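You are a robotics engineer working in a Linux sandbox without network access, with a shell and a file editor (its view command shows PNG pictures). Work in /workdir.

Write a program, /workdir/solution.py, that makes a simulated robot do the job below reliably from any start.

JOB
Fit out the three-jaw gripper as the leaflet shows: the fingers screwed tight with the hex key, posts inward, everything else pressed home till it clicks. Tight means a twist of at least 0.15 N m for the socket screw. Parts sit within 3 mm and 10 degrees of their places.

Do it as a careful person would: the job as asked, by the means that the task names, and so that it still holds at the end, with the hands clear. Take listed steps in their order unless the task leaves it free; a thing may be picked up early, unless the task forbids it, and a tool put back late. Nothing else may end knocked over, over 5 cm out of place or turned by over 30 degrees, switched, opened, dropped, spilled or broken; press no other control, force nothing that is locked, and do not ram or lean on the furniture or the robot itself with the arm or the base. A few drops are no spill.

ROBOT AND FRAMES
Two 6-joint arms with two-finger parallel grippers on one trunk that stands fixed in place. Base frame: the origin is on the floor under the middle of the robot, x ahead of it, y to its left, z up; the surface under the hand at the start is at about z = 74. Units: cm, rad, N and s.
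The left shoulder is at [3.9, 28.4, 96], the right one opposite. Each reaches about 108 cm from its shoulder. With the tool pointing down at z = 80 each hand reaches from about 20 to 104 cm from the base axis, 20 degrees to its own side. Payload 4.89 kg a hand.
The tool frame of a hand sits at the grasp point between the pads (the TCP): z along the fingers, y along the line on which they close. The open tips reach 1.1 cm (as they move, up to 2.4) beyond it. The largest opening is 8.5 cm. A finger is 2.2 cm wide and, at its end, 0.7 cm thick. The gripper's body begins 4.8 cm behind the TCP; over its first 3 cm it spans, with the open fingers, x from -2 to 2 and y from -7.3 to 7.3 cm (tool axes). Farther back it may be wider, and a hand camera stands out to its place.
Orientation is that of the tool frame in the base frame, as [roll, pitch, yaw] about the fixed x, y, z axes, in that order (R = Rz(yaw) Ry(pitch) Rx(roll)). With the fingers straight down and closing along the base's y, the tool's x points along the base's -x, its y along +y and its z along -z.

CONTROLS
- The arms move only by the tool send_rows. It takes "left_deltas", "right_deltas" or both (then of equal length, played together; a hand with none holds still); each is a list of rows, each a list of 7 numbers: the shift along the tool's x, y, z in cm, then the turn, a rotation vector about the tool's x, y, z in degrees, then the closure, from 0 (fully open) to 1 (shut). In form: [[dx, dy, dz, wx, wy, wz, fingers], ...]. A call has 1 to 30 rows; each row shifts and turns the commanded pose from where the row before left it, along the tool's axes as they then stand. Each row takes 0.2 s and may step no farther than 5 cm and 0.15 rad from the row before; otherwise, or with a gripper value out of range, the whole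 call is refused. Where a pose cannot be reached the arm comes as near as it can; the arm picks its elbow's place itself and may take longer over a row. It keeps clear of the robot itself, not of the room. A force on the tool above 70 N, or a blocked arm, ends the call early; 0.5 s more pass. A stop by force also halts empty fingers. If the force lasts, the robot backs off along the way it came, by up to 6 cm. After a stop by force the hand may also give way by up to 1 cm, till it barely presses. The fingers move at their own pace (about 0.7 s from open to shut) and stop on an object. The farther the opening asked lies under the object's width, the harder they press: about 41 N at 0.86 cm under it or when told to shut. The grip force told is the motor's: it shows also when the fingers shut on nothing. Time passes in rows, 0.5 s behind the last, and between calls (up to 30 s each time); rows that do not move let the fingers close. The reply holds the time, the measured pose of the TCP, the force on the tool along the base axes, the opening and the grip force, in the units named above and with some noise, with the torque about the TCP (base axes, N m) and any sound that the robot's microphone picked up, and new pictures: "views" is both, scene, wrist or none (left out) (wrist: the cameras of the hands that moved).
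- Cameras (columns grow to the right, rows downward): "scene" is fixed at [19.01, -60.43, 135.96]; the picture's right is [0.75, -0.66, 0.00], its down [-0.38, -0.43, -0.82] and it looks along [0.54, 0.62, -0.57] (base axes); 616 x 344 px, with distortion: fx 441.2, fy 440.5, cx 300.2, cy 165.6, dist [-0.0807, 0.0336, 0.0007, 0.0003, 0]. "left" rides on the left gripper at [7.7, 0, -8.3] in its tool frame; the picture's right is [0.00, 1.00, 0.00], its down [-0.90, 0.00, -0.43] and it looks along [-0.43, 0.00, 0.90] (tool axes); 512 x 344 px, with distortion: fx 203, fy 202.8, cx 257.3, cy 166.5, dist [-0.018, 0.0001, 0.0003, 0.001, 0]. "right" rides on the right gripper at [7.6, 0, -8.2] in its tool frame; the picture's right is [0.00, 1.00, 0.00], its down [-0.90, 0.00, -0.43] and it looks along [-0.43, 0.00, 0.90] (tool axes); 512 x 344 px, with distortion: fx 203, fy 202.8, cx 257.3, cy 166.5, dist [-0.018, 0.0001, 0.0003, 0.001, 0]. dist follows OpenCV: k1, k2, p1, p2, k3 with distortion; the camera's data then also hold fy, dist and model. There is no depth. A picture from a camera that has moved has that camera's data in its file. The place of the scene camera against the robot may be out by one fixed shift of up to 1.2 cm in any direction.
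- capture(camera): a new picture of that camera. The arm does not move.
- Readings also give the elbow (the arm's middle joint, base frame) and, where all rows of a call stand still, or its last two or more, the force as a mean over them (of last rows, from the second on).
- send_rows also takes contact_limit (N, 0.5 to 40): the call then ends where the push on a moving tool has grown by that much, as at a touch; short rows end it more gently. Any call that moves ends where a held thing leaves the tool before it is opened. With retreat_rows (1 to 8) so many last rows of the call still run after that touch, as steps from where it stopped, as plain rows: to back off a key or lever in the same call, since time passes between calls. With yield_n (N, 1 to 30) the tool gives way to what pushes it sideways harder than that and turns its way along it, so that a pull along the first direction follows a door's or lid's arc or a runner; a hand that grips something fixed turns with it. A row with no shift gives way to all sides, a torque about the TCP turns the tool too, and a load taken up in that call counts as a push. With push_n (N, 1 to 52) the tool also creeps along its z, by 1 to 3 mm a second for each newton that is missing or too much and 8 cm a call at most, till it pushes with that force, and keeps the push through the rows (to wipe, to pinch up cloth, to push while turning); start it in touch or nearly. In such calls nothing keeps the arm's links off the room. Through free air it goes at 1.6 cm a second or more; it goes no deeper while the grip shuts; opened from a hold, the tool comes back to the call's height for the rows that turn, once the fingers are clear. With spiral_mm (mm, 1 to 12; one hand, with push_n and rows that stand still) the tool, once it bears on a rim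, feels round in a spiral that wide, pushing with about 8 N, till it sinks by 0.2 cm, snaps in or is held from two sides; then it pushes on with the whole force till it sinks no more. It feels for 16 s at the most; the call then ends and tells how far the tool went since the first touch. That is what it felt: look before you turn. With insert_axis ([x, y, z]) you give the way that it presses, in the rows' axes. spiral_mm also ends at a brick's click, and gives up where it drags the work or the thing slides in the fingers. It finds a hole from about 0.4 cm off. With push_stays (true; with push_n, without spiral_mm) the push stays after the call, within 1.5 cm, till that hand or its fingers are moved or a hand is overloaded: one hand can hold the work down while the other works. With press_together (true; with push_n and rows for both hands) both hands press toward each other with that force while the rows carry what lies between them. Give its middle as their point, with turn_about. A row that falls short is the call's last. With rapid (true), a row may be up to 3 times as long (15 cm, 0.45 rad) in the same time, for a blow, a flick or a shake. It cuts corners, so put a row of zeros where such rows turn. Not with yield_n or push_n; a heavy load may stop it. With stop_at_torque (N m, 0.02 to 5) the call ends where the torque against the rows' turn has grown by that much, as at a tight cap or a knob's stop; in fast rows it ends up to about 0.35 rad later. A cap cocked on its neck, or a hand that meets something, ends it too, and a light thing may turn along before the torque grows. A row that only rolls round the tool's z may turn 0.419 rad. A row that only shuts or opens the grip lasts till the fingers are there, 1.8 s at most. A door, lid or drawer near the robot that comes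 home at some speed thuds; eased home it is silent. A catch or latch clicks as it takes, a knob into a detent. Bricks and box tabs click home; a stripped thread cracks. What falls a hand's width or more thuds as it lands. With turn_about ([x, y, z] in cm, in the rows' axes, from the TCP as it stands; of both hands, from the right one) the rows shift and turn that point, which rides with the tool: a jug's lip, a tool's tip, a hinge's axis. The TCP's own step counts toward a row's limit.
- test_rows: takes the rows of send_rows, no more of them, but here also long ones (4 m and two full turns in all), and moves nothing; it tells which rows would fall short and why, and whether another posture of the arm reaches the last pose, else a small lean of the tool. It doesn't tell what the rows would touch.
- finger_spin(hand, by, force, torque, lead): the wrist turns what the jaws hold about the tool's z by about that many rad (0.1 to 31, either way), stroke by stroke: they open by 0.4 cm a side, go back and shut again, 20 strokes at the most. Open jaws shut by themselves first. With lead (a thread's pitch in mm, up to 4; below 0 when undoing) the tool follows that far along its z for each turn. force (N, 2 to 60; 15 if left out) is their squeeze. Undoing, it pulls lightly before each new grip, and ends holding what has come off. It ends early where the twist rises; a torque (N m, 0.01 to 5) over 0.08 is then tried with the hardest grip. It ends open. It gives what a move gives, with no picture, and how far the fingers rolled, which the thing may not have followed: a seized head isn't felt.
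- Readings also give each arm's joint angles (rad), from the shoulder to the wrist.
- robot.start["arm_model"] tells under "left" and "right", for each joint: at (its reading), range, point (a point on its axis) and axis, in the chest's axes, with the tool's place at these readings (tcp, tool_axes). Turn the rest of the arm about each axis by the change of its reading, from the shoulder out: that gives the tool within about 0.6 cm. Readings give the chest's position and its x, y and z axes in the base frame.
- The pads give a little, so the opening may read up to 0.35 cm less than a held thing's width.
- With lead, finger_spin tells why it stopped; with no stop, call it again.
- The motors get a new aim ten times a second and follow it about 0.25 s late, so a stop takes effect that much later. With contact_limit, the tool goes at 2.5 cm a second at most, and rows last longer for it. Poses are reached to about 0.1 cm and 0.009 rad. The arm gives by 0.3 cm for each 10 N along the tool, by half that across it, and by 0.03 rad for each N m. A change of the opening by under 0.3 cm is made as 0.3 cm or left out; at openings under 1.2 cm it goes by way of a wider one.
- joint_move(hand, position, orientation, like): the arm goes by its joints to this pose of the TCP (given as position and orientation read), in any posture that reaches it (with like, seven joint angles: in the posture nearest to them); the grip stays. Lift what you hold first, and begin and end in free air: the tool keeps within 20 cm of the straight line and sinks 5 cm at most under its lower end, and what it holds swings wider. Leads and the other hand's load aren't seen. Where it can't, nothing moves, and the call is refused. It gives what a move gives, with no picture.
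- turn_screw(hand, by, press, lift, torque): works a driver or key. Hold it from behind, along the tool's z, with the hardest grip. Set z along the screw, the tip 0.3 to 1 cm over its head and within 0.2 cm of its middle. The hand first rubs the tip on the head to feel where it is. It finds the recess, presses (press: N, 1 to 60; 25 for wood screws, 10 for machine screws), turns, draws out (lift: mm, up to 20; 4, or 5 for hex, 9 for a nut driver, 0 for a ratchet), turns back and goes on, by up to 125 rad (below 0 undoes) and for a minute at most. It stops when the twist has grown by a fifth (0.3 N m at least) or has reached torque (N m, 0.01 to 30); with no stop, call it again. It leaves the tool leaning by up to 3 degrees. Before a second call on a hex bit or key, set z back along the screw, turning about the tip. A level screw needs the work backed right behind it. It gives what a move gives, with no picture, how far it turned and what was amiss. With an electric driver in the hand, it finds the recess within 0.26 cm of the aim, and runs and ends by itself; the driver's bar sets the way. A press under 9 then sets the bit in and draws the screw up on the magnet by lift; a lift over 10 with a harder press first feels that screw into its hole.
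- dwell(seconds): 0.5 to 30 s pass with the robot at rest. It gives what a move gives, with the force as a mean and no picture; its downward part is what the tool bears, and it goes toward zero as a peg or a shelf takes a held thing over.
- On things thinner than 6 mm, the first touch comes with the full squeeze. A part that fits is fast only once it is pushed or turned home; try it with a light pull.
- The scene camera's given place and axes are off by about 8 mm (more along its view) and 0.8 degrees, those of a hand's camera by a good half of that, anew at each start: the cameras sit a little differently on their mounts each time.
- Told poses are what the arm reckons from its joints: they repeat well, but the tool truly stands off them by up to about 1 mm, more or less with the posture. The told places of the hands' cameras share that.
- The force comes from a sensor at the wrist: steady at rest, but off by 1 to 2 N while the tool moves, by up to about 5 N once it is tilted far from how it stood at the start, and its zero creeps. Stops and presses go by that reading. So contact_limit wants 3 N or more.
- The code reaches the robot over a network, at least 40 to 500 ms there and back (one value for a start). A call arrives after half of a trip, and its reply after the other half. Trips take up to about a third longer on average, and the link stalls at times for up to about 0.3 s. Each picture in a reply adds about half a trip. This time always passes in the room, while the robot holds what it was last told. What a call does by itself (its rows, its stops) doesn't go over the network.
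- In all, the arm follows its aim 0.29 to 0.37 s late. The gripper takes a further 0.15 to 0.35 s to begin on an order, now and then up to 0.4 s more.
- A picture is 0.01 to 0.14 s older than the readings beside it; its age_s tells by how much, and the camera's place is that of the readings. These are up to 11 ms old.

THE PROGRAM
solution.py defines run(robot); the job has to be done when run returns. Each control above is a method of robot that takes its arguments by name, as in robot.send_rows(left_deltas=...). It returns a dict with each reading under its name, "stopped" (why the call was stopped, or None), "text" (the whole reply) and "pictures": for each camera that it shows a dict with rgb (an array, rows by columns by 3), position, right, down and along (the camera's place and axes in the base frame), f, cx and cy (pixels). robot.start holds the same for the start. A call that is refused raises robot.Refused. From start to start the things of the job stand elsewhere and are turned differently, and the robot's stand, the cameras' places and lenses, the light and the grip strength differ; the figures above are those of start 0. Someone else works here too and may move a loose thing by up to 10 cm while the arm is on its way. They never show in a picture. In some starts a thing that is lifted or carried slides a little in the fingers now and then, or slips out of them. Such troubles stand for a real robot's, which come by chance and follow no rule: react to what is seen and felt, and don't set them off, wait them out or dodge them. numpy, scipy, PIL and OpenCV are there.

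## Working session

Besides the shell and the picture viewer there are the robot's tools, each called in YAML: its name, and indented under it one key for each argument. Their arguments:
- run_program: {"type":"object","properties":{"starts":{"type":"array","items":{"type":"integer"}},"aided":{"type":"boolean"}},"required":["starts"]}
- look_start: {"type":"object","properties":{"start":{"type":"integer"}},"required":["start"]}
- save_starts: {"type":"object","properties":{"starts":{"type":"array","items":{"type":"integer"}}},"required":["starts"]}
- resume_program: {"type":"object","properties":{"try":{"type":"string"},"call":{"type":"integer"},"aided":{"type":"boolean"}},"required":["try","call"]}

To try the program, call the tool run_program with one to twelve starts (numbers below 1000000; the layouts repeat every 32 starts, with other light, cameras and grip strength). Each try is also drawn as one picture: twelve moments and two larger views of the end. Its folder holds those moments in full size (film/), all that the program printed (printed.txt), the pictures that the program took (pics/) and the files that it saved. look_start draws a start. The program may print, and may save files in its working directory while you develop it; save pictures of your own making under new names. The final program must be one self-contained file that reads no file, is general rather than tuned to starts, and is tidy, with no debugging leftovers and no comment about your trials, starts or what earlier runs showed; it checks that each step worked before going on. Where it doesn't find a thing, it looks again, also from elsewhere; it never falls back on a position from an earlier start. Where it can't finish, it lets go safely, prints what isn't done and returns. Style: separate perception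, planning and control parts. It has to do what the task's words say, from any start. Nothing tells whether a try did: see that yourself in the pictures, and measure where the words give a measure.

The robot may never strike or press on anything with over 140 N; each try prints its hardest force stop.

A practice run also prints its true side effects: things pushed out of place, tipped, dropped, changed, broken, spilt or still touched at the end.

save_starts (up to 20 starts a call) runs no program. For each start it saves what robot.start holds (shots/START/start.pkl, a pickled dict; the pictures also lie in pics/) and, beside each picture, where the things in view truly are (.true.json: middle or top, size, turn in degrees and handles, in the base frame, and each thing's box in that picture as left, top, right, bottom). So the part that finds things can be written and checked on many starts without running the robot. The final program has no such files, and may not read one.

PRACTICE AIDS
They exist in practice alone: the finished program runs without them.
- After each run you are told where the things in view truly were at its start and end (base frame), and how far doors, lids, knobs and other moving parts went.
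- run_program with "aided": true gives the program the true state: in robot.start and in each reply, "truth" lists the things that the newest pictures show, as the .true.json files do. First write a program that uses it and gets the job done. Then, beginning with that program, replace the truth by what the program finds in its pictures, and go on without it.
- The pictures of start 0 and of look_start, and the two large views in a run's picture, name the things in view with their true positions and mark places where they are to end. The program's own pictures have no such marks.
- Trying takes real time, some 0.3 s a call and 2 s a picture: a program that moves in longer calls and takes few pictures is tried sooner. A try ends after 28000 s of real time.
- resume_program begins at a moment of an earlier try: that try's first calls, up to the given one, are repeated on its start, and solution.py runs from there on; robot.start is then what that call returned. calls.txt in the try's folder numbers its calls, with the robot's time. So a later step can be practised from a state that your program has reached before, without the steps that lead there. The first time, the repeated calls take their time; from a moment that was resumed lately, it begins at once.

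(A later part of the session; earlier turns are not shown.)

```bash
cd /workdir && ls && wc -l src/*.py && cat src/e_job.py
```

```text
allp.pkl
build.py
core.py
core_v1.py
crop.py
det.pkl
dev.py
dev_src
dump.py
e1.py
e2.py
e3.py
ed.py
edge.pkl
feas.txt
first.txt
first_old.txt
fp.txt
geo.py
hubs.pkl
later.txt
leaf.pkl
lg.py
lib0.py
lib1.py
lint.py
log.txt
mkstate.py
mkstate2.py
mos.py
o.png
o1.png
o1.txt
o2.png
o2.txt
pics
reachd.pkl
runs
shots
solution.py
sp.py
src
src_v1
src_v2
src_v3
src_v4
src_v5
src_v6
src_v7
start0
stats.py
summ.py
t1.py
t_27.py
t_27b.py
t_49.py
t_al.py
t_amb.py
t_c.py
t_cal.py
t_cal2.py
t_click.py
t_close.py
t_close2.py
t_col.py
t_crop.py
t_dbg.py
t_det.py
t_det2.py
t_dl.py
t_drop.py
t_edge.py
t_feas.py
t_feas2.py
t_fix.py
t_fp.py
t_gs.py
t_hard.py
t_hold.py
t_inv.py
t_inv2.py
t_key.py
t_keyreach.py
t_lay.py
t_map.py
t_mkdet.py
t_mos.py
t_ov.py
t_pad.py
t_pin.py
t_pin2.py
t_pin3.py
t_plan.py
t_reach.py
t_reach2.py
t_reach3.py
t_reach4.py
t_reach5.py
t_reach6.py
t_s.py
t_scr0.py
t_scr1.py
t_scr2.py
t_show.py
t_sq.py
t_st.py
t_tip.py
t_top.py
t_top2.py
t_top3.py
t_tr.py
t_why.py
t_x.py
tg.py
tri.py
up.py
v
   297 src/a_base.py
   679 src/b_see.py
   458 src/c_plan.py
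   123 src/d_control.py
   643 src/e_job.py
  2200 total


# ======================================================================
# The job
# ======================================================================

TIGHT = 0.25            # N m, with a margin over the twist that is asked for
SCREW_TRAVEL = 0.8      # from where a screw rests to where it is home
STROKE = 0.1            # how far a screw sinks in one stroke of the wrist
RECESS = 0.5            # how far the key goes into a screw's head
KEY_REACH = 10.3        # the key is gripped anew once its tip has slid this far beyond the TCP


class Job:
    """The leaflet's steps, each made of looking, planning, moving and checking."""

    def __init__(self, robot):
        self.robot, self.hands = robot, Hands(robot)
        self.bench = self.planner = None
        self.troubles, self.upset = (Failed, robot.Refused, ValueError), False
        self.held = {}          # hand: the kind of part in it, and that part's pose in the tool frame
        self.squared = False    # whether the fingers have been set straight since the last trouble

    # ---- Looking

    def survey(self, hub, round_=0):
        """Both hands look over their halves of the table, from other places in each round."""
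        stations = [((-14, 34, 0, -10), (5, 34, 0, 0), (5, 14, 0, 0), (-14, 14, 0, -10)),
                    ((-6, 30, 70, 0), (10, 32, 40, 0), (8, 20, 60, 0), (-12, 20, 60, 0))][round_ % 2]
        views = []
        for hand in SIDE:
            self.hands.opening[hand] = FULL_GAP
        for x, y, yaw, pitch in stations:
            views += self.hands.look({hand: self.hands.way_to(hand, Pose(
                [max(hub[0] + x, 36), np.clip(hub[1] + side * y, -42, 40), 95], tool(side * yaw, pitch)))
                for hand, side in SIDE.items()})
        return views

    def circle(self, hand, hub, height):
        """One hand looks at the fixture from four sides."""
        self.make_way(hand)
        views = []
        for yaw in (90, 0, -90, -179):
            pose = Pose([*hub[:2], height], tool(yaw * SIDE[hand]))
            views += self.hands.look({hand: [pose] if views else self.hands.way_to(hand, pose)})
        return views

    def get_bearings(self):
        """Finds the fixture, fits both cameras to it, and finds the parts."""
        hands = self.hands
        views = hands.views() or hands.look({hand: hands.way_to(hand, PARK[hand]) for hand in SIDE})
        overview = self.survey(find_fixture(views).p)
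        fixture, fixtures, views = find_fixture(overview[4:]), {}, list(overview)
        for hand in SIDE:
            close = self.circle(hand, fixture.p, 86.5)
            fixtures[hand] = calibrate(close + [view for view in overview[4:] if view.hand == hand], fixture)
            views += close
        self.bench = Bench(fixtures, overview)
        if not self.take_stock(views):
            self.take_stock(views + self.survey(fixture.p, 1))
        if self.bench.key is None:
            raise Failed("the key is not to be seen")
        self.planner = Planner(self.bench, self.robot.start)

    def take_stock(self, views):
        """Finds the loose parts; tells whether all of them showed beyond doubt."""
        bench, looks = self.bench, [Look(view, self.bench) for view in views]
        bench.parts = find_parts(looks, bench, {KEY: 1, LOOSE_KEY: int(bench.disturbed)})
        if bench.loose(KEY):
            bench.key = bench.loose(KEY)[0]
        elif bench.key:
            self.find_holder(looks)
        bench.parts += find_parts(looks, bench, bench.wanting())
        return not any(bench.wanting().values())

    def look_aloft(self, views):
        """Looks on top of the gripper's body for what is wanting; a find there ousts fainter ones on the table."""
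        bench, upper = self.bench, self.bench.upper_level()
        for part in find_parts([Look(view, upper) for view in views], upper, bench.wanting()):
            doubtful = [other for other in bench.loose(part.kind) if not other.certain]
            if all(other.quality < part.quality for other in doubtful):
                bench.parts = [part] + [other for other in bench.parts if other not in doubtful]

    def find_holder(self, looks):
        """Follows the key's empty holder if it has been moved."""
        place = self.bench.key.pose
        holder = first(find_parts(looks, self.bench, {HOLDER: 1}))
        if holder and 0.6 < norm((holder.pose.p - place.p)[:2]) < 12:
            place.p[:2] = holder.pose.p[:2]

    def search(self):
        """Looks for all the loose parts anew, and from more places if some do not show."""
        hub = self.bench.frame.p
        views = self.survey(hub) + self.circle("left", hub, 90.5)
        if not self.take_stock(views):
            views += self.survey(hub, 1)
            if not self.take_stock(views):
                self.look_aloft(views)

    def sight(self, part, hand, pose):
        """Looks at a part from a pose and corrects its place; tells whether it was where it was thought to be."""
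        bench, kind = self.bench.level_of(part), part.kind
        self.make_way(hand)
        look = Look(self.hands.look({hand: self.hands.way_to(hand, pose)})[0], bench)
        for other in bench.parts:
            if other is not part:
                look.hide(other)
        earlier = part.looks if kind.lies and bench.near_fixture(part.pose.p, 1.5) else []
        found = fit_posture(kind, part.posture, part.pose.p, 0, [look, *earlier], bench)
        rate(found, found.looks)
        if not found.plain:
            found = first(find_parts([look], bench, {kind: 1}))
        if found is None and bench.near_fixture(part.pose.p, 1):
            return True     # the fixture may hide it from here
        if found is None:
            bench.parts.remove(part)
            raise Failed(f"the {kind.name} is not where it was seen")
        way = UP if kind.is_round else X
        if kind in (KEY, PIN, PAD) and (found.pose.R @ way) @ (part.pose.R @ way) < 0:
            found.reverse()
        if kind is PAD and bench.disturbed:
            find_bore(found)
        same = norm(found.pose.p - part.pose.p) < 0.6 and (found.pose.R @ way) @ (part.pose.R @ way) > 0.94
        part.pose, part.quality, part.posture, part.looks = found.pose, found.quality, found.posture, found.looks
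        return same

    # ---- Handling

    def is_parked(self, hand):
        return is_near(self.hands.aim[hand], PARK[hand], 1, 5)

    def make_way(self, hand):
        other = OTHER[hand]
        if not self.is_parked(other):
            self.hands.go({other: self.hands.way_to(other, PARK[other])})

    def carry_over(self, hand, goal):
        points = load_points(self.hands.gap(hand), *self.held[hand])
        self.hands.go({hand: self.planner.low_way(hand, self.hands.aim[hand], goal, points)})
        self.check_hold(hand)

    def carry(self, hand, goal):
        """Carries a load to a pose in free air; the last of the way down goes by feel, in case it hangs low."""
        self.carry_over(hand, goal)
        if not is_near(self.hands.aim[hand], goal, 0.25, 2) and self.hands.touch(hand, goal, 6, 0.5) > 0.3:
            raise Failed(f"the {self.held[hand][0].name} met something on its way down")
        self.check_hold(hand)

    def look_from(self, hand, pose):
        """What a loaded hand sees from a pose."""
        self.carry(hand, pose)
        return self.hands.look({hand: [pose]})[0]

    def grasp(self, part, plan):
        """Takes a part with the grip that a plan gives, after a close look; None if the plan gives none."""
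        for _ in range(3):
            grip = plan(part)
            if grip is None:
                return None
            self.hands.opening[grip.hand] = grip.opening
            if self.sight(part, grip.hand, grip.hover):
                break
        grip = plan(part)
        if grip is not None:
            self.close_on(grip)
        return grip

    def close_on(self, grip):
        """Goes down to a part, to the very table for a thin one, takes it and lifts it."""
        hands, hand, kind = self.hands, grip.hand, grip.part.kind
        failed = [] if kind is KEY else self.planner.failed
        self.make_way(hand)
        failed.append(grip.pose)    # until the fingers have closed on the part
        hands.opening[hand] = grip.opening
        hands.go({hand: hands.way_to(hand, grip.hover) + [grip.pose.ahead(-5)]})
        beyond = 0.35 if kind in (PIN, SCREW) else 0
        short = hands.touch(hand, grip.pose.ahead(beyond), 4, 0.35)
        if short > beyond + 0.3:
            self.give_up_grip(grip, f"something is in the way of the {kind.name}")
        if short:
            hands.back_off(hand, 0.08)
        gap = hands.set_gap(hand, 0)
        if not (abs(gap - grip.width) < 0.45 if grip.ready else gap > 0.4):
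            self.give_up_grip(grip, f"the fingers did not close on the {kind.name}")
        failed.pop()
        self.bench.parts.remove(grip.part)
        self.held[hand] = LOOSE_KEY if kind is KEY else kind, grip.held
        hands.go({hand: [self.planner.lift_off(grip, load_points(gap, *self.held[hand]))]}, step=2)
        self.check_hold(hand)

    def give_up_grip(self, grip, reason):
        self.hands.set_gap(grip.hand, grip.opening)
        self.hands.go({grip.hand: [grip.hover]})
        raise Failed(reason)

    def check_hold(self, hand):
        """Makes sure that a hand still has its part, and by the same place."""
        hands, (kind, held) = self.hands, self.held[hand]
        if not hands.holds(hand):
            del self.held[hand]
            raise Failed(f"the {kind.name} slipped from the fingers")
        if abs(hands.gap(hand) - hands.gripped[hand]) > 0.3:
            hands.gripped[hand] = hands.gap(hand)
            self.held[hand] = kind, held.shifted(-3.5 * hands.aim[hand].R[2])
            raise Failed(f"the {kind.name} slid down in the fingers")

    def lay_down(self, hand):
        """Puts what a hand holds on open table."""
        hands, (kind, held) = self.hands, self.held[hand]
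        gap = min(hands.gap(hand) + 1.2, FULL_GAP)
        pose = self.planner.lay_down_pose(hand, kind, held, gap)
        self.make_way(hand)
        self.carry_over(hand, pose.shifted(2 * UP))
        hands.touch(hand, pose.at_height(TABLE), 4, 0.3)
        self.check_hold(hand)
        lying = hands.pose(hand) @ held
        hands.move({hand: [hands.aim[hand].shifted(0.05 * UP)]})
        hands.set_gap(hand, gap)
        del self.held[hand]
        hands.back_off(hand, 6)
        posture = kind.postures[int(kind.tipped(lying.R[2]) > 60)]
        yaw = heading(lying.R[:, 2 if posture[0] else 0])
        self.bench.parts.append(Part(kind, resting(kind, posture, self.bench, *lying.p[:2], yaw), 1.0, posture))

    def nudge(self, part):
        """Pushes a part away from what hems it in; tells whether there was a way to."""
        stroke = self.planner.find_nudge(part)
        if stroke is None:
            return False
        hands, (hand, start, end) = self.hands, stroke
        self.planner.failed.append(start)
        self.make_way(hand)
        hands.opening[hand] = 0
        hands.go({hand: hands.way_to(hand, start.ahead(-8)) + [start.ahead(-5)]})
        if hands.touch(hand, start, 4, 0.35) < 0.3:
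            hands.touch(hand, end, 6, 0.3)
        hands.back_off(hand, 8)
        return True

    def relocate(self, part):
        """Moves a part to open table. One that cannot be gripped, or was missed twice, is nudged instead."""
        misses = sum(norm(pose.p - part.pose.p) < 5 for pose in self.planner.failed)
        if misses % 3 != 2 and (grip := self.grasp(part, self.planner.any_grip)):
            self.lay_down(grip.hand)
            if part.usable:
                return
        elif not self.nudge(part):
            self.planner.failed.append(part.pose)
            raise Failed(f"there is no room to grip the {part.kind.name}")
        self.bench.disturbed = True
        self.search()

    def hand_over(self, giver):
        """The other hand takes a lying part by its head, so that it points along the fingers."""
        hands, taker, (kind, held) = self.hands, OTHER[giver], self.held[giver]
        giving, taking = self.planner.meeting(giver, kind, held)
        width = 2 * kind.radius(kind.half_length)
        hands.opening[taker] = width + 1.8
        self.carry(giver, giving)
        hands.go({taker: hands.way_to(taker, taking.ahead(-10)) + [taking.ahead(-10), taking.ahead(-3)]})
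        blocked = hands.touch(taker, taking, 5, 0.4) > 0.3
        if blocked or abs(hands.set_gap(taker, 0) - width) > 0.35:
            hands.set_gap(taker, width + 1.8)
            hands.go({taker: [taking.ahead(-10)]})
            raise Failed(f"the {kind.name} could not be handed over")
        hands.set_gap(giver, hands.gap(giver) + 1.6)
        del self.held[giver]
        self.held[taker] = kind, held_by_head(kind)
        back = giving.ahead(-10)
        hands.go({giver: [giving.ahead(-4).shifted(taking.R[:, 2]), back, back.at_height(TRAVEL), PARK[giver]]})
        self.check_hold(taker)
        return taker

    def fetch(self, kind, place=None):
        """Gets a part of this kind into a hand, ready to be mounted; tells which hand."""
        def plan(part):
            if kind is SCREW and self.bench.near_fixture(part.pose.p, 1):
                return None     # which end is the head does not show against the dark plate
            return first(self.planner.ready_grip(hand, part, place) for hand in self.planner.hands_for(part))

        for _ in range(7):
            parts = self.bench.loose(kind)
            if not parts:
                raise Failed(f"no {kind.name} is to be seen")
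            part = first(part for part in parts if part.aloft) or first(filter(plan, parts))
            if part is None or part.aloft:
                self.relocate(part or first(filter(self.planner.any_grip, parts)) or parts[0])
< truncated lines 412-427 >
            return hands.pose(hand).p[2] - home.p[2]

        self.carry(hand, home.shifted((entry + 1) * UP))
        hands.touch(hand, home.shifted(-0.3 * UP))
        if height() > 0.45:
            hands.push(hand, 8 if kind in (FINGER, SCREW) else 14, spiral_mm=4)
        if height() > entry - 0.35:
            hands.back_off(hand, 4)
            raise Failed(f"the {kind.name} did not go in")
        hands.set_gap(hand, gap)
        del self.held[hand]
        hands.back_off(hand, 4)
        return home

    def press_home(self, hand, kind, place, R):
        """Presses on a part's top with the shut fingers, harder until it has clicked; tells how far it stands proud."""
        hands = self.hands
        top = self.bench.fixtures[hand] @ place @ vec(POST * (kind is FINGER), 0, kind.half_length + tip_reach(0))
        pose = Pose(top, R)
        hands.go({hand: [pose.at_height(max(hands.aim[hand].p[2], top[2] + 2)), pose.shifted(2 * UP)]})
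        hands.set_gap(hand, 0)
        hands.touch(hand, pose.shifted(-0.7 * UP))
        for force in (6,) if kind in (FINGER, SCREW) else (20, 32, 38, 44):
            if hands.pose(hand).p[2] > top[2] - 0.45:
                hands.push(hand, force)
            if hands.clicked:
                break
        proud = hands.pose(hand).p[2] - top[2]
        hands.back_off(hand, 4)
        return proud

    def pull_out(self, hand, kind, held, home):
        """Tries a part with a light pull; tells whether it came out, in which case the hand holds it."""
        hands, width = self.hands, 2 * kind.radius(kind.half_length - 0.2)
        hands.set_gap(hand, width + 1.2)
        hands.go({hand: [home.shifted(2.5 * UP)]})
        hands.touch(hand, home)
        if hands.set_gap(hand, 0) < 0.4:
            raise Failed(f"the {kind.name} is not in its place")
        if hands.touch(hand, hands.aim[hand].shifted(2 * UP), 10, 0.15) and hands.holds(hand):
            hands.set_gap(hand, width + 1.2)
            hands.back_off(hand, 4)
            return False
        self.held[hand] = kind, held
        hands.back_off(hand, 3)
        self.check_hold(hand)
        return True

    def mount(self, kind, place):
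        """Mounts one part. A pin clicks one way round only, so one that stays loose is turned over."""
        for _ in range(4):
            hand = self.fetch(kind, place)
            held, self.hands.clicked = self.held[hand][1], False
            home = self.insert(hand, place)
            proud = self.press_home(hand, kind, place, home.R)
            if proud < -0.45:
                raise Failed(f"the {kind.name} is not in its place")
            seated = abs(proud) < 0.3 if kind in (FINGER, SCREW) else self.hands.clicked
            if kind is PIN and proud < 0.25:
                held = held @ Pose(R=turn(X, 180))
            if seated or not self.pull_out(hand, kind, held, home.shifted(max(proud, 0) * UP)):
                self.bench.mounted.append(Part(kind, self.bench.frame @ place))
                return
            self.lay_down(hand)
        raise Failed(f"the {kind.name} does not go home")

    def go_over(self, kind, holds, place, gap):
        """Brings an empty hand over a mounted part; gives the hand and a pose at which it could hold it."""
        for hand, held in itertools.product(sorted(SIDE, key=self.is_parked), holds):
            if pose := self.planner.mount_pose(hand, kind, held, place, gap):
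                self.make_way(hand)
                self.hands.go({hand: self.hands.way_to(hand, pose.at_height(TRAVEL))})
                return hand, pose
        raise Failed(f"the mounted {kind.name} is out of reach")

    def square_finger(self, place):
        """Feels for a finger's post and sets its bar straight by a squeeze; one that has swung too far comes off."""
        hands, finger = self.hands, self.bench.mounted_at(place)
        hand, pose = self.go_over(FINGER, BAR_HOLDS, place, SWING_GAP)
        inward = abs(self.press_home(hand, FINGER, place, pose.R)) < 0.3
        hands.set_gap(hand, SWING_GAP)
        hands.go({hand: [pose.shifted(5 * UP)]})
        hands.touch(hand, pose, 4, 0.35)
        gap = hands.set_gap(hand, 0)
        square = inward and gap < 2.25
        if square or gap < 1.5:
            hands.set_gap(hand, 3.2)
        else:
            self.held[hand] = FINGER, pose.inverse() @ finger.pose
        hands.back_off(hand, 5)
        if not square:
            self.bench.mounted.remove(finger)
            raise Failed("a finger has been knocked out of line")

    def mount_screw(self, place):
        """A finger can swing round its pin until it has its screw, so the fingers without one are seen to first."""
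        if not self.squared:
            unscrewed = PLACES[FINGER][PLACES[SCREW].index(place):]
            for finger in unscrewed:
                if not self.bench.mounted_at(finger):
                    self.mount(FINGER, finger)
            for finger in unscrewed:
                self.square_finger(finger)
            self.squared = True
        self.mount(SCREW, place)

    # ---- Screwing

    def key_hand(self):
        """The hand that holds the key, if any; a key that lies about is picked up."""
        if self.bench.loose(LOOSE_KEY):
            self.gauge_key(self.fetch(LOOSE_KEY))
        return first(self.held)

    def take_key(self, place):
        """Gets the key, well held, into a hand that can turn this screw; tells which hand."""
        hand = self.key_hand()
        if hand and self.planner.turns_screw(hand, place) and (self.held[hand][1] @ KEY_TIP)[2] < KEY_REACH:
            return hand
        self.put_key_back()
        grip = self.grasp(self.bench.key, lambda key: self.planner.key_grip(key, place))
        if grip is None:
            raise Failed("the key cannot be taken")
        self.gauge_key(grip.hand)
        return grip.hand

    def gauge_key(self, hand):
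        """Finds where the held key's tip is: its reach by touching the table, the rest by sight."""
        hands, held = self.hands, self.held[hand][1]
        tip = held @ KEY_TIP
        pose = self.planner.gauge_pose(hand, tip[2])
        view = self.look_from(hand, pose.shifted(3 * UP))
        if not hands.touch(hand, pose.shifted(-4 * UP), 4, 0.17):
            raise Failed("the key does not reach the table")
        tip[2] = hands.pose(hand).p[2] - TABLE + 0.05
        seen = find_key_tip(view, tip[2])
        self.held[hand] = LOOSE_KEY, held.shifted((tip if seen is None else seen) - held @ KEY_TIP)
        hands.back_off(hand, 3)

    def draw_tight(self, hand, tip, zero):
        """Turns on in small steps until the screw holds the twist, then eases off; tells whether it did."""
        hands = self.hands
        for _ in range(10):
            hands.roll(hand, 3, tip, pace=1.5)
            if hands.twist(hand) - zero > TIGHT:
                hands.roll(hand, -6, tip, pace=2)
                return True
        return False

    def drive(self, hand, place):
        """Turns a screw in strokes, lifting the key and going back by whole flats, until it is tight.

        It breaks off where the key stops biting or slides far out of the fingers. Tells whether the screw
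        got tight, and how far the key seems to have slid."""
        hands, tip = self.hands, self.held[hand][1] @ KEY_TIP
        head = self.bench.fixtures[hand] @ place @ (UP * SCREW.half_length)
        farthest, end = free_yaw(hand, head) + vec(166, -142)
        home = -RECESS - SCREW_TRAVEL
        yaw, due, slid, idle = farthest, -RECESS, 0.0, 0

        def over(lift):
            return Pose(head + lift * UP, tool(yaw)) @ Pose(-tip)

        def height():
            return (hands.pose(hand) @ tip - head)[2]

        self.carry(hand, over(1.5))
        zero = hands.twist(hand)
        for stroke in range(16):
            hands.touch(hand, over(home - 0.5), 4, 0.17)
            before = height()
            if stroke == idle == 1:
                hands.push(hand, 7, spiral_mm=3)
                head[:2] = (hands.pose(hand) @ tip)[:2]
            if height() < home - 0.2:
                break
            stopped = hands.roll(hand, yaw - end, tip, push_n=4, stop_at_torque=0.1)
            self.check_hold(hand)
            if stopped and self.draw_tight(hand, tip, zero):
                return height() > home - 0.2, height() - home
            idle = 0 if before - height() > 0.6 * STROKE else idle + 1
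            due = max(home, min(height(), due - (0 if idle else STROKE)))
            slid = height() - due
            if idle == 2 or not idle and tip[2] + slid > KEY_REACH:
                break
            lift = height() + 1.4
            hands.back_off(hand, 1.5)
            lean, yaw = lean_and_yaw(hand, hands.aim[hand])
            yaw = farthest - (farthest - yaw - 5) % 60
            hands.go({hand: [Pose(hands.aim[hand].p, turn(lean) @ tool(yaw)), over(lift)]})
            self.check_hold(hand)
        return False, slid

    def tighten(self, place):
        """Drives a screw home, gauging the key anew whenever it may have shifted in the fingers."""
        for _ in range(8):
            hand = self.take_key(place)
            tight, slid = self.drive(hand, place)
            self.hands.back_off(hand, 3)
            self.held[hand] = LOOSE_KEY, self.held[hand][1].shifted(max(slid, 0) * UP)
            if slid > 0.15 or not tight:
                self.gauge_key(hand)
            if tight:
                return
        raise Failed("the screw does not get tight")

    def is_home(self, place):
        """Feels with the fingertips whether a screw's head is down on its finger."""
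        hand, pose = self.go_over(SCREW, [held_by_head(SCREW)], place, 2.5)
        return self.press_home(hand, SCREW, place.shifted(-SCREW_TRAVEL * UP), pose.R) < 0.2

    def check_screw(self, place):
        for _ in range(3):
            self.put_key_back()
            if self.is_home(place):
                return
            self.tighten(place)
        raise Failed("the screw does not go home")

    def stand_key(self, hand):
        """Stands the held key in its holder, which is looked for first."""
        hands, bench, held = self.hands, self.bench, self.held[hand][1]
        home = self.planner.holder_pose(hand, held)
        if home is None:
            raise Failed("the key's holder is out of reach")
        before = bench.key.pose.p.copy()
        self.find_holder([Look(self.look_from(hand, home @ Pose([-7, 0, -6.5])), bench)])
        home = home.shifted(bench.key.pose.p - before)

        def is_in():
            return hands.pose(hand).p[2] - home.p[2] < 2.2

        self.carry(hand, home.shifted(5.5 * UP))
        hands.touch(hand, home.shifted(-0.2 * UP), 7, 0.25)
        if not is_in():
            hands.push(hand, 8, spiral_mm=6)
        self.check_hold(hand)
        if not is_in():
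            raise Failed("the key did not go into its holder")
        hands.set_gap(hand, 3.5)
        del self.held[hand]
        bench.parts.append(bench.key)
        hands.back_off(hand, 8)
        self.sight(bench.key, hand, hands.aim[hand])

    def put_key_back(self):
        if hand := self.key_hand():
            self.stand_key(hand)
        if not self.bench.loose(KEY):
            raise Failed("the key is not to be seen")

    # ---- The whole

    def clear_round_fixture(self):
        """Moves the parts away that would be out of reach once the earlier ones are mounted."""
        bench = self.bench
        for _ in range(10):
            near = [part for part in bench.parts if clearance(TOWER, bench.frame.local(part.pose.p)) < 5]
            part = first(part for part in near
                         if part.kind in PLACES and (part.aloft or not self.planner.stays_in_reach(part)))
            if part is None:
                return
            self.relocate(part)

    def park(self):
        for hand in SIDE:
            self.make_way(hand)

    def recover(self):
        """Draws the hands back and puts down what they hold."""
        hands = self.hands
        for hand in SIDE:
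            if not self.is_parked(hand):
                hands.back_off(hand, 3)
        for hand, (kind, held) in list(self.held.items()):
            if not hands.holds(hand):
                del self.held[hand]
            elif kind is LOOSE_KEY and held.R[2, 2] < -0.9:
                self.gauge_key(hand)
                self.stand_key(hand)
            else:
                self.lay_down(hand)

    def attempt(self, step, *arguments, tries=12):
        """Does a step; after a failure it tidies up, looks everything over and tries again."""
        for _ in range(tries):
            try:
                if self.upset:
                    self.recover()
                    if self.planner:
                        self.bench.disturbed = True
                        self.search()
                    self.upset = False
                step(*arguments)
                return True
            except self.troubles as trouble:
                print(f"Trouble: {trouble}")
                self.upset, self.squared = True, False
        return False

    def let_go(self):
        """Leaves the work with empty hands; what cannot be put away is set down where it is."""
        hands = self.hands
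        with suppress(*self.troubles):
            self.recover()
        with suppress(*self.troubles):
            for hand in list(self.held):
                hands.touch(hand, hands.aim[hand].at_height(TABLE), 4, 0.4)
                hands.set_gap(hand, min(hands.gap(hand) + 1.5, FULL_GAP))
                hands.back_off(hand, 8)
            self.park()

    def steps(self):
        """What there is to do, in the leaflet's order; each as its name, a method and its arguments."""
        def mounting(*kinds):
            return [(f"mount {kind.name} {i + 1}", self.mount, kind, place)
                    for kind in kinds for i, place in enumerate(PLACES[kind])]

        def each_screw(verb, method):
            return [(f"{verb} screw {i + 1}", method, place) for i, place in enumerate(PLACES[SCREW])]

        return [*mounting(BLUE, RED, PUSHER, PIN, FINGER), *each_screw("mount", self.mount_screw),
                *each_screw("tighten", self.tighten), ("put the key back", self.put_key_back),
                *each_screw("check", self.check_screw), *mounting(PAD), ("draw the hands back", self.park)]

    def work(self):
        """Does the job as far as it can; gives the names of the steps that are left."""
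        left = self.steps()
        if self.attempt(self.get_bearings, tries=3):
            self.attempt(self.clear_round_fixture, tries=3)
            while left and self.attempt(*left[0][1:]):
                left.pop(0)
        if left:
            self.let_go()
        return [name for name, *_ in left]


def run(robot):
    left = Job(robot).work()
    print("Not done: " + ", ".join(left) if left else "The gripper is fitted out.")
```

```bash
cd /workdir && cat src/a_base.py src/d_control.py
```

```text
"""Fits out the three-jaw gripper as its leaflet shows.

Lengths are in cm, angles in degrees, forces in N. The parts of this file:
geometry and models, perception, planning, control, and the job itself.
"""
import itertools
from contextlib import suppress
from copy import copy
from dataclasses import dataclass, field
from functools import cache

import cv2
import numpy as np
from scipy import ndimage
from scipy.optimize import least_squares
from scipy.spatial.transform import Rotation

# ======================================================================
# Geometry
# ======================================================================

X, Y, UP = np.eye(3)
DOWN = np.diag([-1.0, 1.0, -1.0])
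SIDE = {"left": 1, "right": -1}
OTHER = {"left": "right", "right": "left"}


class Failed(Exception):
    """A step that did not work."""


def first(choices):
    return next(filter(None, choices), None)


def vec(*values):
    return np.array(values, float)


def norm(v):
    return np.linalg.norm(v, axis=-1)


def unit(v):
    return v / (norm(v)[..., None] + 1e-12)


def wrap(angle):
    return (angle + 180) % 360 - 180


def turn(axis, angle=1.0):
    return Rotation.from_rotvec(np.radians(angle) * np.asarray(axis, float)).as_matrix()


def turn_vector(R):
    return np.degrees(Rotation.from_matrix(R).as_rotvec())


def swing(a, b):
    """The turn vector that takes one direction to another by the shortest way."""
    return unit(np.cross(a, b)) * np.degrees(np.arccos(np.clip(a @ b, -1, 1)))


def tilt_of(v):
    return np.degrees(np.arccos(np.clip(v[..., 2], -1, 1)))


def heading(v):
    return float(np.degrees(np.arctan2(v[1], v[0])))


def towards(angle):
    return turn(UP, angle)[:, 0]


def tool(yaw=0.0, pitch=0.0, roll=0.0):
    """Fingers down, the camera looking along yaw; pitch swings the fingers that way."""
    return turn(UP, yaw) @ turn(Y, -pitch) @ turn(X, roll) @ DOWN


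class Pose:
    def __init__(self, p=(0, 0, 0), R=None):
        self.p = np.array(p, float)
        self.R = np.eye(3) if R is None else R

    def __matmul__(self, other):
        if isinstance(other, Pose):
            return Pose(self.R @ other.p + self.p, self.R @ other.R)
        return np.asarray(other, float) @ self.R.T + self.p

    def inverse(self):
        return Pose(-self.p @ self.R, self.R.T)

    def local(self, points):
        return (points - self.p) @ self.R

    def shifted(self, shift):
        return Pose(self.p + shift, self.R)

    def ahead(self, distance):
        return self.shifted(self.R[:, 2] * distance)

    def at_height(self, z):
        return Pose([*self.p[:2], z], self.R)


def is_near(a, b, distance, angle):
    return norm(a.p - b.p) < distance and norm(turn_vector(a.R.T @ b.R)) < angle


def ring(radius, z, count, centre=(0, 0)):
    a = np.arange(count) * 2 * np.pi / count
    return np.c_[centre[0] + radius * np.cos(a), centre[1] + radius * np.sin(a), np.full(count, z)]


class Solid:
    """A box, or a cylinder about its own z."""

    def __init__(self, pose, half, is_round=False):
        self.pose, self.half, self.is_round = pose, np.array(half, float), is_round

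    def placed(self, pose):
        return Solid(pose @ self.pose, self.half, self.is_round)

    def distance(self, points):
        q = np.abs(self.pose.local(points))
        if self.is_round:
            d = np.stack([np.hypot(q[..., 0], q[..., 1]), q[..., 2]], -1) - self.half[1:]
        else:
            d = q - self.half
        return norm(np.maximum(d, 0)) + np.minimum(d.max(-1), 0)

    def face(self, way):
        """The flat face that looks most nearly this way; None if that is a cylinder's round side."""
        local = way @ self.pose.R
        axis = np.eye(3)[np.abs(local).argmax()]
        if self.is_round and not axis[2]:
            return None
        return Solid(self.pose @ Pose(axis * self.half * np.sign(local)), self.half * (1 - axis), self.is_round)

    def corners(self):
        if self.is_round:
            return self.pose @ (np.vstack([ring(1, -1, 24), ring(1, 1, 24)]) * self.half)
        return self.pose @ (np.array(list(itertools.product((-1, 1), repeat=3))) * self.half)

    def skin(self, spacing):
        """Points all over the surface."""
        ticks = [np.linspace(-1, 1, int(np.ceil(2 * h / spacing)) + 1) for h in self.half]
        q = np.stack(np.meshgrid(*ticks), -1).reshape(-1, 3)
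        q = q[np.abs(q).max(1) == 1]
        if self.is_round:
            q[:, :2] = unit(q[:, :2]) * np.abs(q[:, :2]).max(1, keepdims=True)
        return self.pose @ (q * self.half)


def box(x0, x1, y0, y1, z0, z1):
    low, high = vec(x0, y0, z0), vec(x1, y1, z1)
    return Solid(Pose((low + high) / 2), np.abs(high - low) / 2)


def rod(radius, z0, z1, x=0.0, y=0.0):
    return Solid(Pose([x, y, (z0 + z1) / 2]), [radius, radius, abs(z1 - z0) / 2], True)


def placed(solids, pose):
    return [s.placed(pose) for s in solids]


def clearance(solids, points):
    return np.min([s.distance(points) for s in solids], axis=0)


# ======================================================================
# Models: the fixture (origin on the table under its hub), the parts and the hand
# ======================================================================

TABLE = 74.0
JAWS = [Pose(R=turn(UP, angle)) for angle in (0, 120, 240)]
JAW_TOP, BODY_TOP, PORT_TOP, PLATE_TOP = 7.4, 6.0, 4.0, 0.8
PIN_RADIUS, SCREW_RADIUS = 4.5, 6.1
OPEN_PORT, SHUT_PORT = vec(-7.93, 2.4, PORT_TOP), vec(-7.93, -2.4, PORT_TOP)

PLATE = box(-10.5, 7.2, -8, 8, 0, PLATE_TOP)
TRAYS = [box(-2.7, 5.7, 15.1, 27.9, 0, 1.6), box(-11.3, -7.7, 19.15, 28.35, 0, 1.3)]
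BODY = rod(6.2, 0, BODY_TOP)
PORT_BLOCK = box(-10.2, -6.2, -4.8, 4.8, 0, PORT_TOP)
JAW_BARS = [box(1.8, 7.2, -1.1, 1.1, BODY_TOP, JAW_TOP).placed(jaw) for jaw in JAWS]
CROWN = [rod(1.4, BODY_TOP, JAW_TOP), *JAW_BARS]
TOWER = [BODY, PORT_BLOCK, box(-6.3, -5, -2, 2, 0, 3.5), *CROWN]
NOOK = box(-6.2, -4.4, -4.6, 4.6, 0, 1.2)
BOLTS = [rod(0.6, 0, 1.2, x, y) for x in (-9.3, 6) for y in (-6.9, 6.9)]
BODY_LID = rod(5.65, BODY_TOP, BODY_TOP)
TOP_BOLTS = [rod(0.45, BODY_TOP, 6.1, -4.5).placed(jaw) for jaw in JAWS]
SOCKETS = [rod(0.25, 1.1, 1.2, *bolt.pose.p[:2]) for bolt in BOLTS]
FIXTURE = [PLATE, *TRAYS, *TOWER]

TRAY_HOLES = [rod(0.7, 1.5, 1.6, 1.5 + x, 21.5 + y) for x in (-2.2, 2.2) for y in (-4.2, 0, 4.2)] + [
    rod(0.7, 1.2, 1.3, -9.5, 23.75 + y) for y in (-2.76, 2.76)]


# A posture is how far a part's z is tipped from the vertical, and how the part is turned about that z.
UPRIGHT, LEANING, LYING, INVERTED = (0, 0), (1, 0), (90, 0), (180, 0)


def attitude(posture):
    return turn(Y, posture[0]) @ turn(UP, posture[1])


@dataclass(eq=False)
class Kind:
    """A part's shape about its middle, with z up as it is mounted."""
    name: str
    pieces: list            # (solid, material), stacked along z; a solid without thickness is a hole's mouth
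    postures: list          # the ways it comes to rest; it can be put to use from the first

    @property
    def lies(self):
        return self.postures[0] != UPRIGHT

    @property
    def solids(self):
        return [solid for solid, _ in self.pieces if solid.half[2] > 0]

    @property
    def is_round(self):
        return all(solid.is_round for solid in self.solids)

    @property
    def half_length(self):
        return max(s.pose.p[2] + s.half[2] for s in self.solids)

    def radius(self, z):
        return np.max([s.half[1] * (np.abs(z - s.pose.p[2]) <= s.half[2] + 1e-6) for s in self.solids], axis=0)

    def tipped(self, up):
        """How far it is from the posture in which it is of use, given the vertical in its own frame."""
        if self.lies and self.is_round:
            return np.abs(tilt_of(up) - 90)
        return tilt_of(np.abs(up) @ attitude(self.postures[0]).T if self.lies else up)

    def centre(self, material=None):
        """The centre of its volume, or of its pieces of one material."""
        solids = [solid for solid, made_of in self.pieces if material in (None, made_of)]
        volumes = [solid.half.prod() * (np.pi / 4 if solid.is_round else 1) for solid in solids]
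        return np.average([solid.pose.p for solid in solids], axis=0, weights=volumes)


def coupling(colour):
    return Kind(colour + " coupling", [(rod(0.5, -1.8, -0.6), "steel"), (rod(0.8, -0.6, 0.2), "steel"),
                                       (rod(0.8, 0.2, 1.8), colour)], [LYING, INVERTED, UPRIGHT])


POST, SCREW_HOLE, BAR_TOP = -1.7, 1.6, -1.15
BLUE, RED = coupling("blue"), coupling("red")
PUSHER = Kind("pusher", [(rod(0.8, -1.7, -0.5), "amber"), (rod(1.2, -0.5, 1.7), "amber")], [LYING, INVERTED, UPRIGHT])
PIN = Kind("pin", [(rod(0.5, -1.35, 1.35), "steel")], [LYING, UPRIGHT])
SCREW = Kind("screw", [(rod(0.39, -1.45, 0.65), "black"), (rod(0.65, 0.65, 1.45), "black")], [LYING, INVERTED])
PAD = Kind("pad", [(rod(0.9, -0.95, 0.95), "amber")], [UPRIGHT, LYING])
FINGER = Kind("finger", [(box(-2.6, 2.6, -1, 1, -2.3, BAR_TOP), "steel"),
                         (rod(0.5, BAR_TOP, BAR_TOP), "black"), (rod(0.42, BAR_TOP, BAR_TOP, SCREW_HOLE), "black"),
                         (rod(0.8, BAR_TOP, 1.1, POST), "steel"), (rod(0.5, 1.1, 2.3, POST), "steel")],
              [UPRIGHT, (90, 90), (90, -90), (90, 180), LEANING])
KEY = Kind("key", [(box(-3.15, 3.15, -0.95, 0.95, 3.4, 5), "yellow")], [UPRIGHT])
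LOOSE_KEY = Kind("loose key", [*KEY.pieces, (rod(0.35, -5, 3.4), "black")], [(90, 90), (70, 0), INVERTED])
HOLDER = Kind("key holder", [(box(-2.8, 2.8, -2.8, 2.8, -2.25, 2.25), "grey")], [UPRIGHT])
KEY_TIP, KEY_HEIGHT = vec(0, 0, -5), 5.5
KEY_STAND = [LOOSE_KEY.solids[1], HOLDER.solids[0].placed(Pose((HOLDER.half_length - KEY_HEIGHT) * UP))]

# Where the parts' middles come to be; a screw's place is where it rests before it is turned.
PLACES = {BLUE: [Pose(OPEN_PORT + 0.6 * UP)], RED: [Pose(SHUT_PORT + 0.6 * UP)], PUSHER: [Pose(7.9 * UP)],
          PIN: [jaw @ Pose([PIN_RADIUS, 0, 7.3]) for jaw in JAWS],
          FINGER: [jaw @ Pose([PIN_RADIUS, 0, 9.7]) for jaw in JAWS],
          SCREW: [jaw @ Pose([SCREW_RADIUS, 0, 8.7]) for jaw in JAWS],
          PAD: [jaw @ Pose([PIN_RADIUS + POST, 0, 11.6]) for jaw in JAWS]}

PEDESTAL = box(0, 18, -55, 55, 70, 80)      # the top of the robot's own stand, in the base frame
FULL_GAP = 8.5
CAMERA_MOUNT = Pose([7.65, 0, -8.25], turn(Y, -25.45) @ turn(UP, 90))


def tip_reach(gap):
    """How far the fingertips stand beyond the TCP."""
    return float(np.interp(gap, [0, 2, 3.4, 6, FULL_GAP], [2.4, 2.4, 2.32, 1.88, 1.1]))


def hand_solids(gap):
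    """Four finger pieces, then the linkages, the body and the camera, in the tool frame."""
    tip, face = tip_reach(gap), gap / 2
    fingers, links = [], []
    for s in (1, -1):
        fingers += [box(-1.1, 1.1, s * face, s * (face + 0.75), tip - 3.8, tip),
                    box(-1.1, 1.1, s * (face + 0.6), s * (face + 1.5), tip - 4, tip - 0.7)]
        links += [box(-1.8, 1.8, s * (face + 0.3), s * (face + 3.3), tip - 6.3, tip - 3.8),
                  box(-2, 2, s * 1.5, s * (6.5 + gap / 10), -10, -4.2)]
    return [*fingers, *links, box(-2, 2, -4, 4, -8, -4.8), rod(4.3, -18, -7.8),
            box(4, 11, -2.6, 2.6, -14.5, -7)]


# ======================================================================
# Control
# ======================================================================

class Hands:
    """Moves the two hands along paths of poses and keeps track of what they were told."""

    def __init__(self, robot):
        self.robot, self.reply, self.clicked = robot, robot.start, False
        self.aim = {hand: self.pose(hand) for hand in SIDE}
        self.opening = {hand: 0.0 if self.squeeze(hand) > 10 else self.gap(hand) for hand in SIDE}
        self.gripped = {hand: self.gap(hand) for hand in SIDE}      # the gap at which the fingers last came to rest
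        self.mount = {hand: Pose(CAMERA_MOUNT.p, CAMERA_MOUNT.R) for hand in SIDE}

    def pose(self, hand):
        R = Rotation.from_euler("xyz", self.reply[hand + "_orientation"]).as_matrix()
        return Pose(self.reply[hand + "_position"], R)

    def gap(self, hand):
        return float(np.clip(self.reply[hand + "_finger_gap"], 0, FULL_GAP))

    def squeeze(self, hand):
        return self.reply[hand + "_gripper_force"]

    def force(self, hand):
        return norm(vec(*self.reply[hand + "_wrist_force"]))

    def twist(self, hand):
        return self.reply[hand + "_torque"][2]

    def send(self, rows, views="none", **options):
        """Plays six-number rows at the present openings; tells why they were stopped, if so."""
        count = max(map(len, rows.values()))
        deltas = {}
        for hand, own in rows.items():
            closure = float(np.clip(1 - self.opening[hand] / FULL_GAP, 0, 1))
            own = list(own) + [np.zeros(6)] * (count - len(own))
            deltas[hand + "_deltas"] = [[*map(float, row), closure] for row in own]
        for first in range(0, count, 30):
            piece = {name: own[first:first + 30] for name, own in deltas.items()}
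            self.reply = self.robot.send_rows(**piece, **options, views=views if first + 30 >= count else "none")
            self.clicked |= "snap" in str(self.reply.get("heard"))
            if self.reply["stopped"]:
                break
        return self.reply["stopped"]

    def move(self, paths, step=4.5, **options):
        rows = {hand: rows_along(hand, [self.aim[hand], *path], step) for hand, path in paths.items()}
        stopped = self.send(rows, **options)
        for hand, path in paths.items():
            self.aim[hand] = self.reckon_aim(hand, path[-1], bool(stopped) or "push_n" in options)
        return stopped

    def reckon_aim(self, hand, goal, cut_short):
        """Where the commanded pose now lies: at the goal, unless the readings say otherwise."""
        now = self.pose(hand)
        error = now.p - goal.p
        p = goal.p + np.where(np.abs(error) > 0.12, error, 0.25 * error)
        if cut_short:
            p[2] = now.p[2]
        return Pose(p, now.R if norm(turn_vector(now.R.T @ goal.R)) > 0.5 else goal.R)

    def go(self, paths, **options):
        """Moves through free air and makes sure that the hands arrive."""
        for _ in range(3):
            stopped = self.move(paths, **options)
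            if stopped:
                raise Failed(f"a move was stopped ({stopped})")
            if all(is_near(self.pose(hand), path[-1], 0.25, 1.5) for hand, path in paths.items()):
                return
            if any(self.force(hand) > 12 for hand in paths):
                raise Failed("a hand has met something")
            paths = {hand: [path[-1]] * 3 for hand, path in paths.items()}
        raise Failed("an arm does not get where it should")

    def way_to(self, hand, goal):
        """An empty hand's path to a pose: straight if it is close by, else up, over and down."""
        now = self.aim[hand]
        if is_near(now.at_height(0), goal.at_height(0), 1.5, 12):
            return [goal]
        return [now.at_height(max(now.p[2], TRAVEL)), goal.at_height(max(goal.p[2], TRAVEL)), goal]

    def touch(self, hand, goal, limit=4, step=0.2):
        """Moves toward a pose until something is felt; tells how far short it ended."""
        self.move({hand: [goal]}, step, contact_limit=limit)
        return norm(self.pose(hand).p - goal.p) if self.reply["stopped"] else 0.0

    def push(self, hand, force, **options):
        """Pushes along the tool for a moment."""
        self.move({hand: [self.aim[hand]] * 4}, push_n=force, **options)

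    def roll(self, hand, angle, pivot, pace=12, **options):
        """Rolls the tool clockwise, as seen from above, about a point that rides with it."""
        count = int(np.ceil(abs(angle) / pace))
        stopped = self.send({hand: [vec(0, 0, 0, 0, 0, angle / count)] * count}, turn_about=pivot.tolist(), **options)
        self.aim[hand] = self.pose(hand)
        return stopped

    def back_off(self, hand, distance):
        """Draws back along the tool from a contact; the commanded pose may lie deeper than the tool does."""
        self.move({hand: [self.aim[hand].ahead(-distance)]}, 1.5)

    def set_gap(self, hand, gap):
        self.opening[hand] = gap
        self.send({hand: [np.zeros(6)]})
        self.gripped[hand] = self.gap(hand)
        return self.gap(hand)

    def holds(self, hand):
        return self.opening[hand] == 0 and self.gap(hand) > 0.35

    def views(self):
        return [View(picture, hand, self.pose(hand), self.mount[hand], self.gap(hand))
                for hand, picture in self.reply["pictures"].items() if hand in SIDE]

    def look(self, paths):
        """Moves, lets the hands come to rest, and gives what their cameras see."""
        stopped = self.move({hand: [*path, path[-1], path[-1]] for hand, path in paths.items()}, views="wrist")
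        if stopped:
            raise Failed(f"a move was stopped ({stopped})")
        return [view for view in self.views() if view.hand in paths]
```

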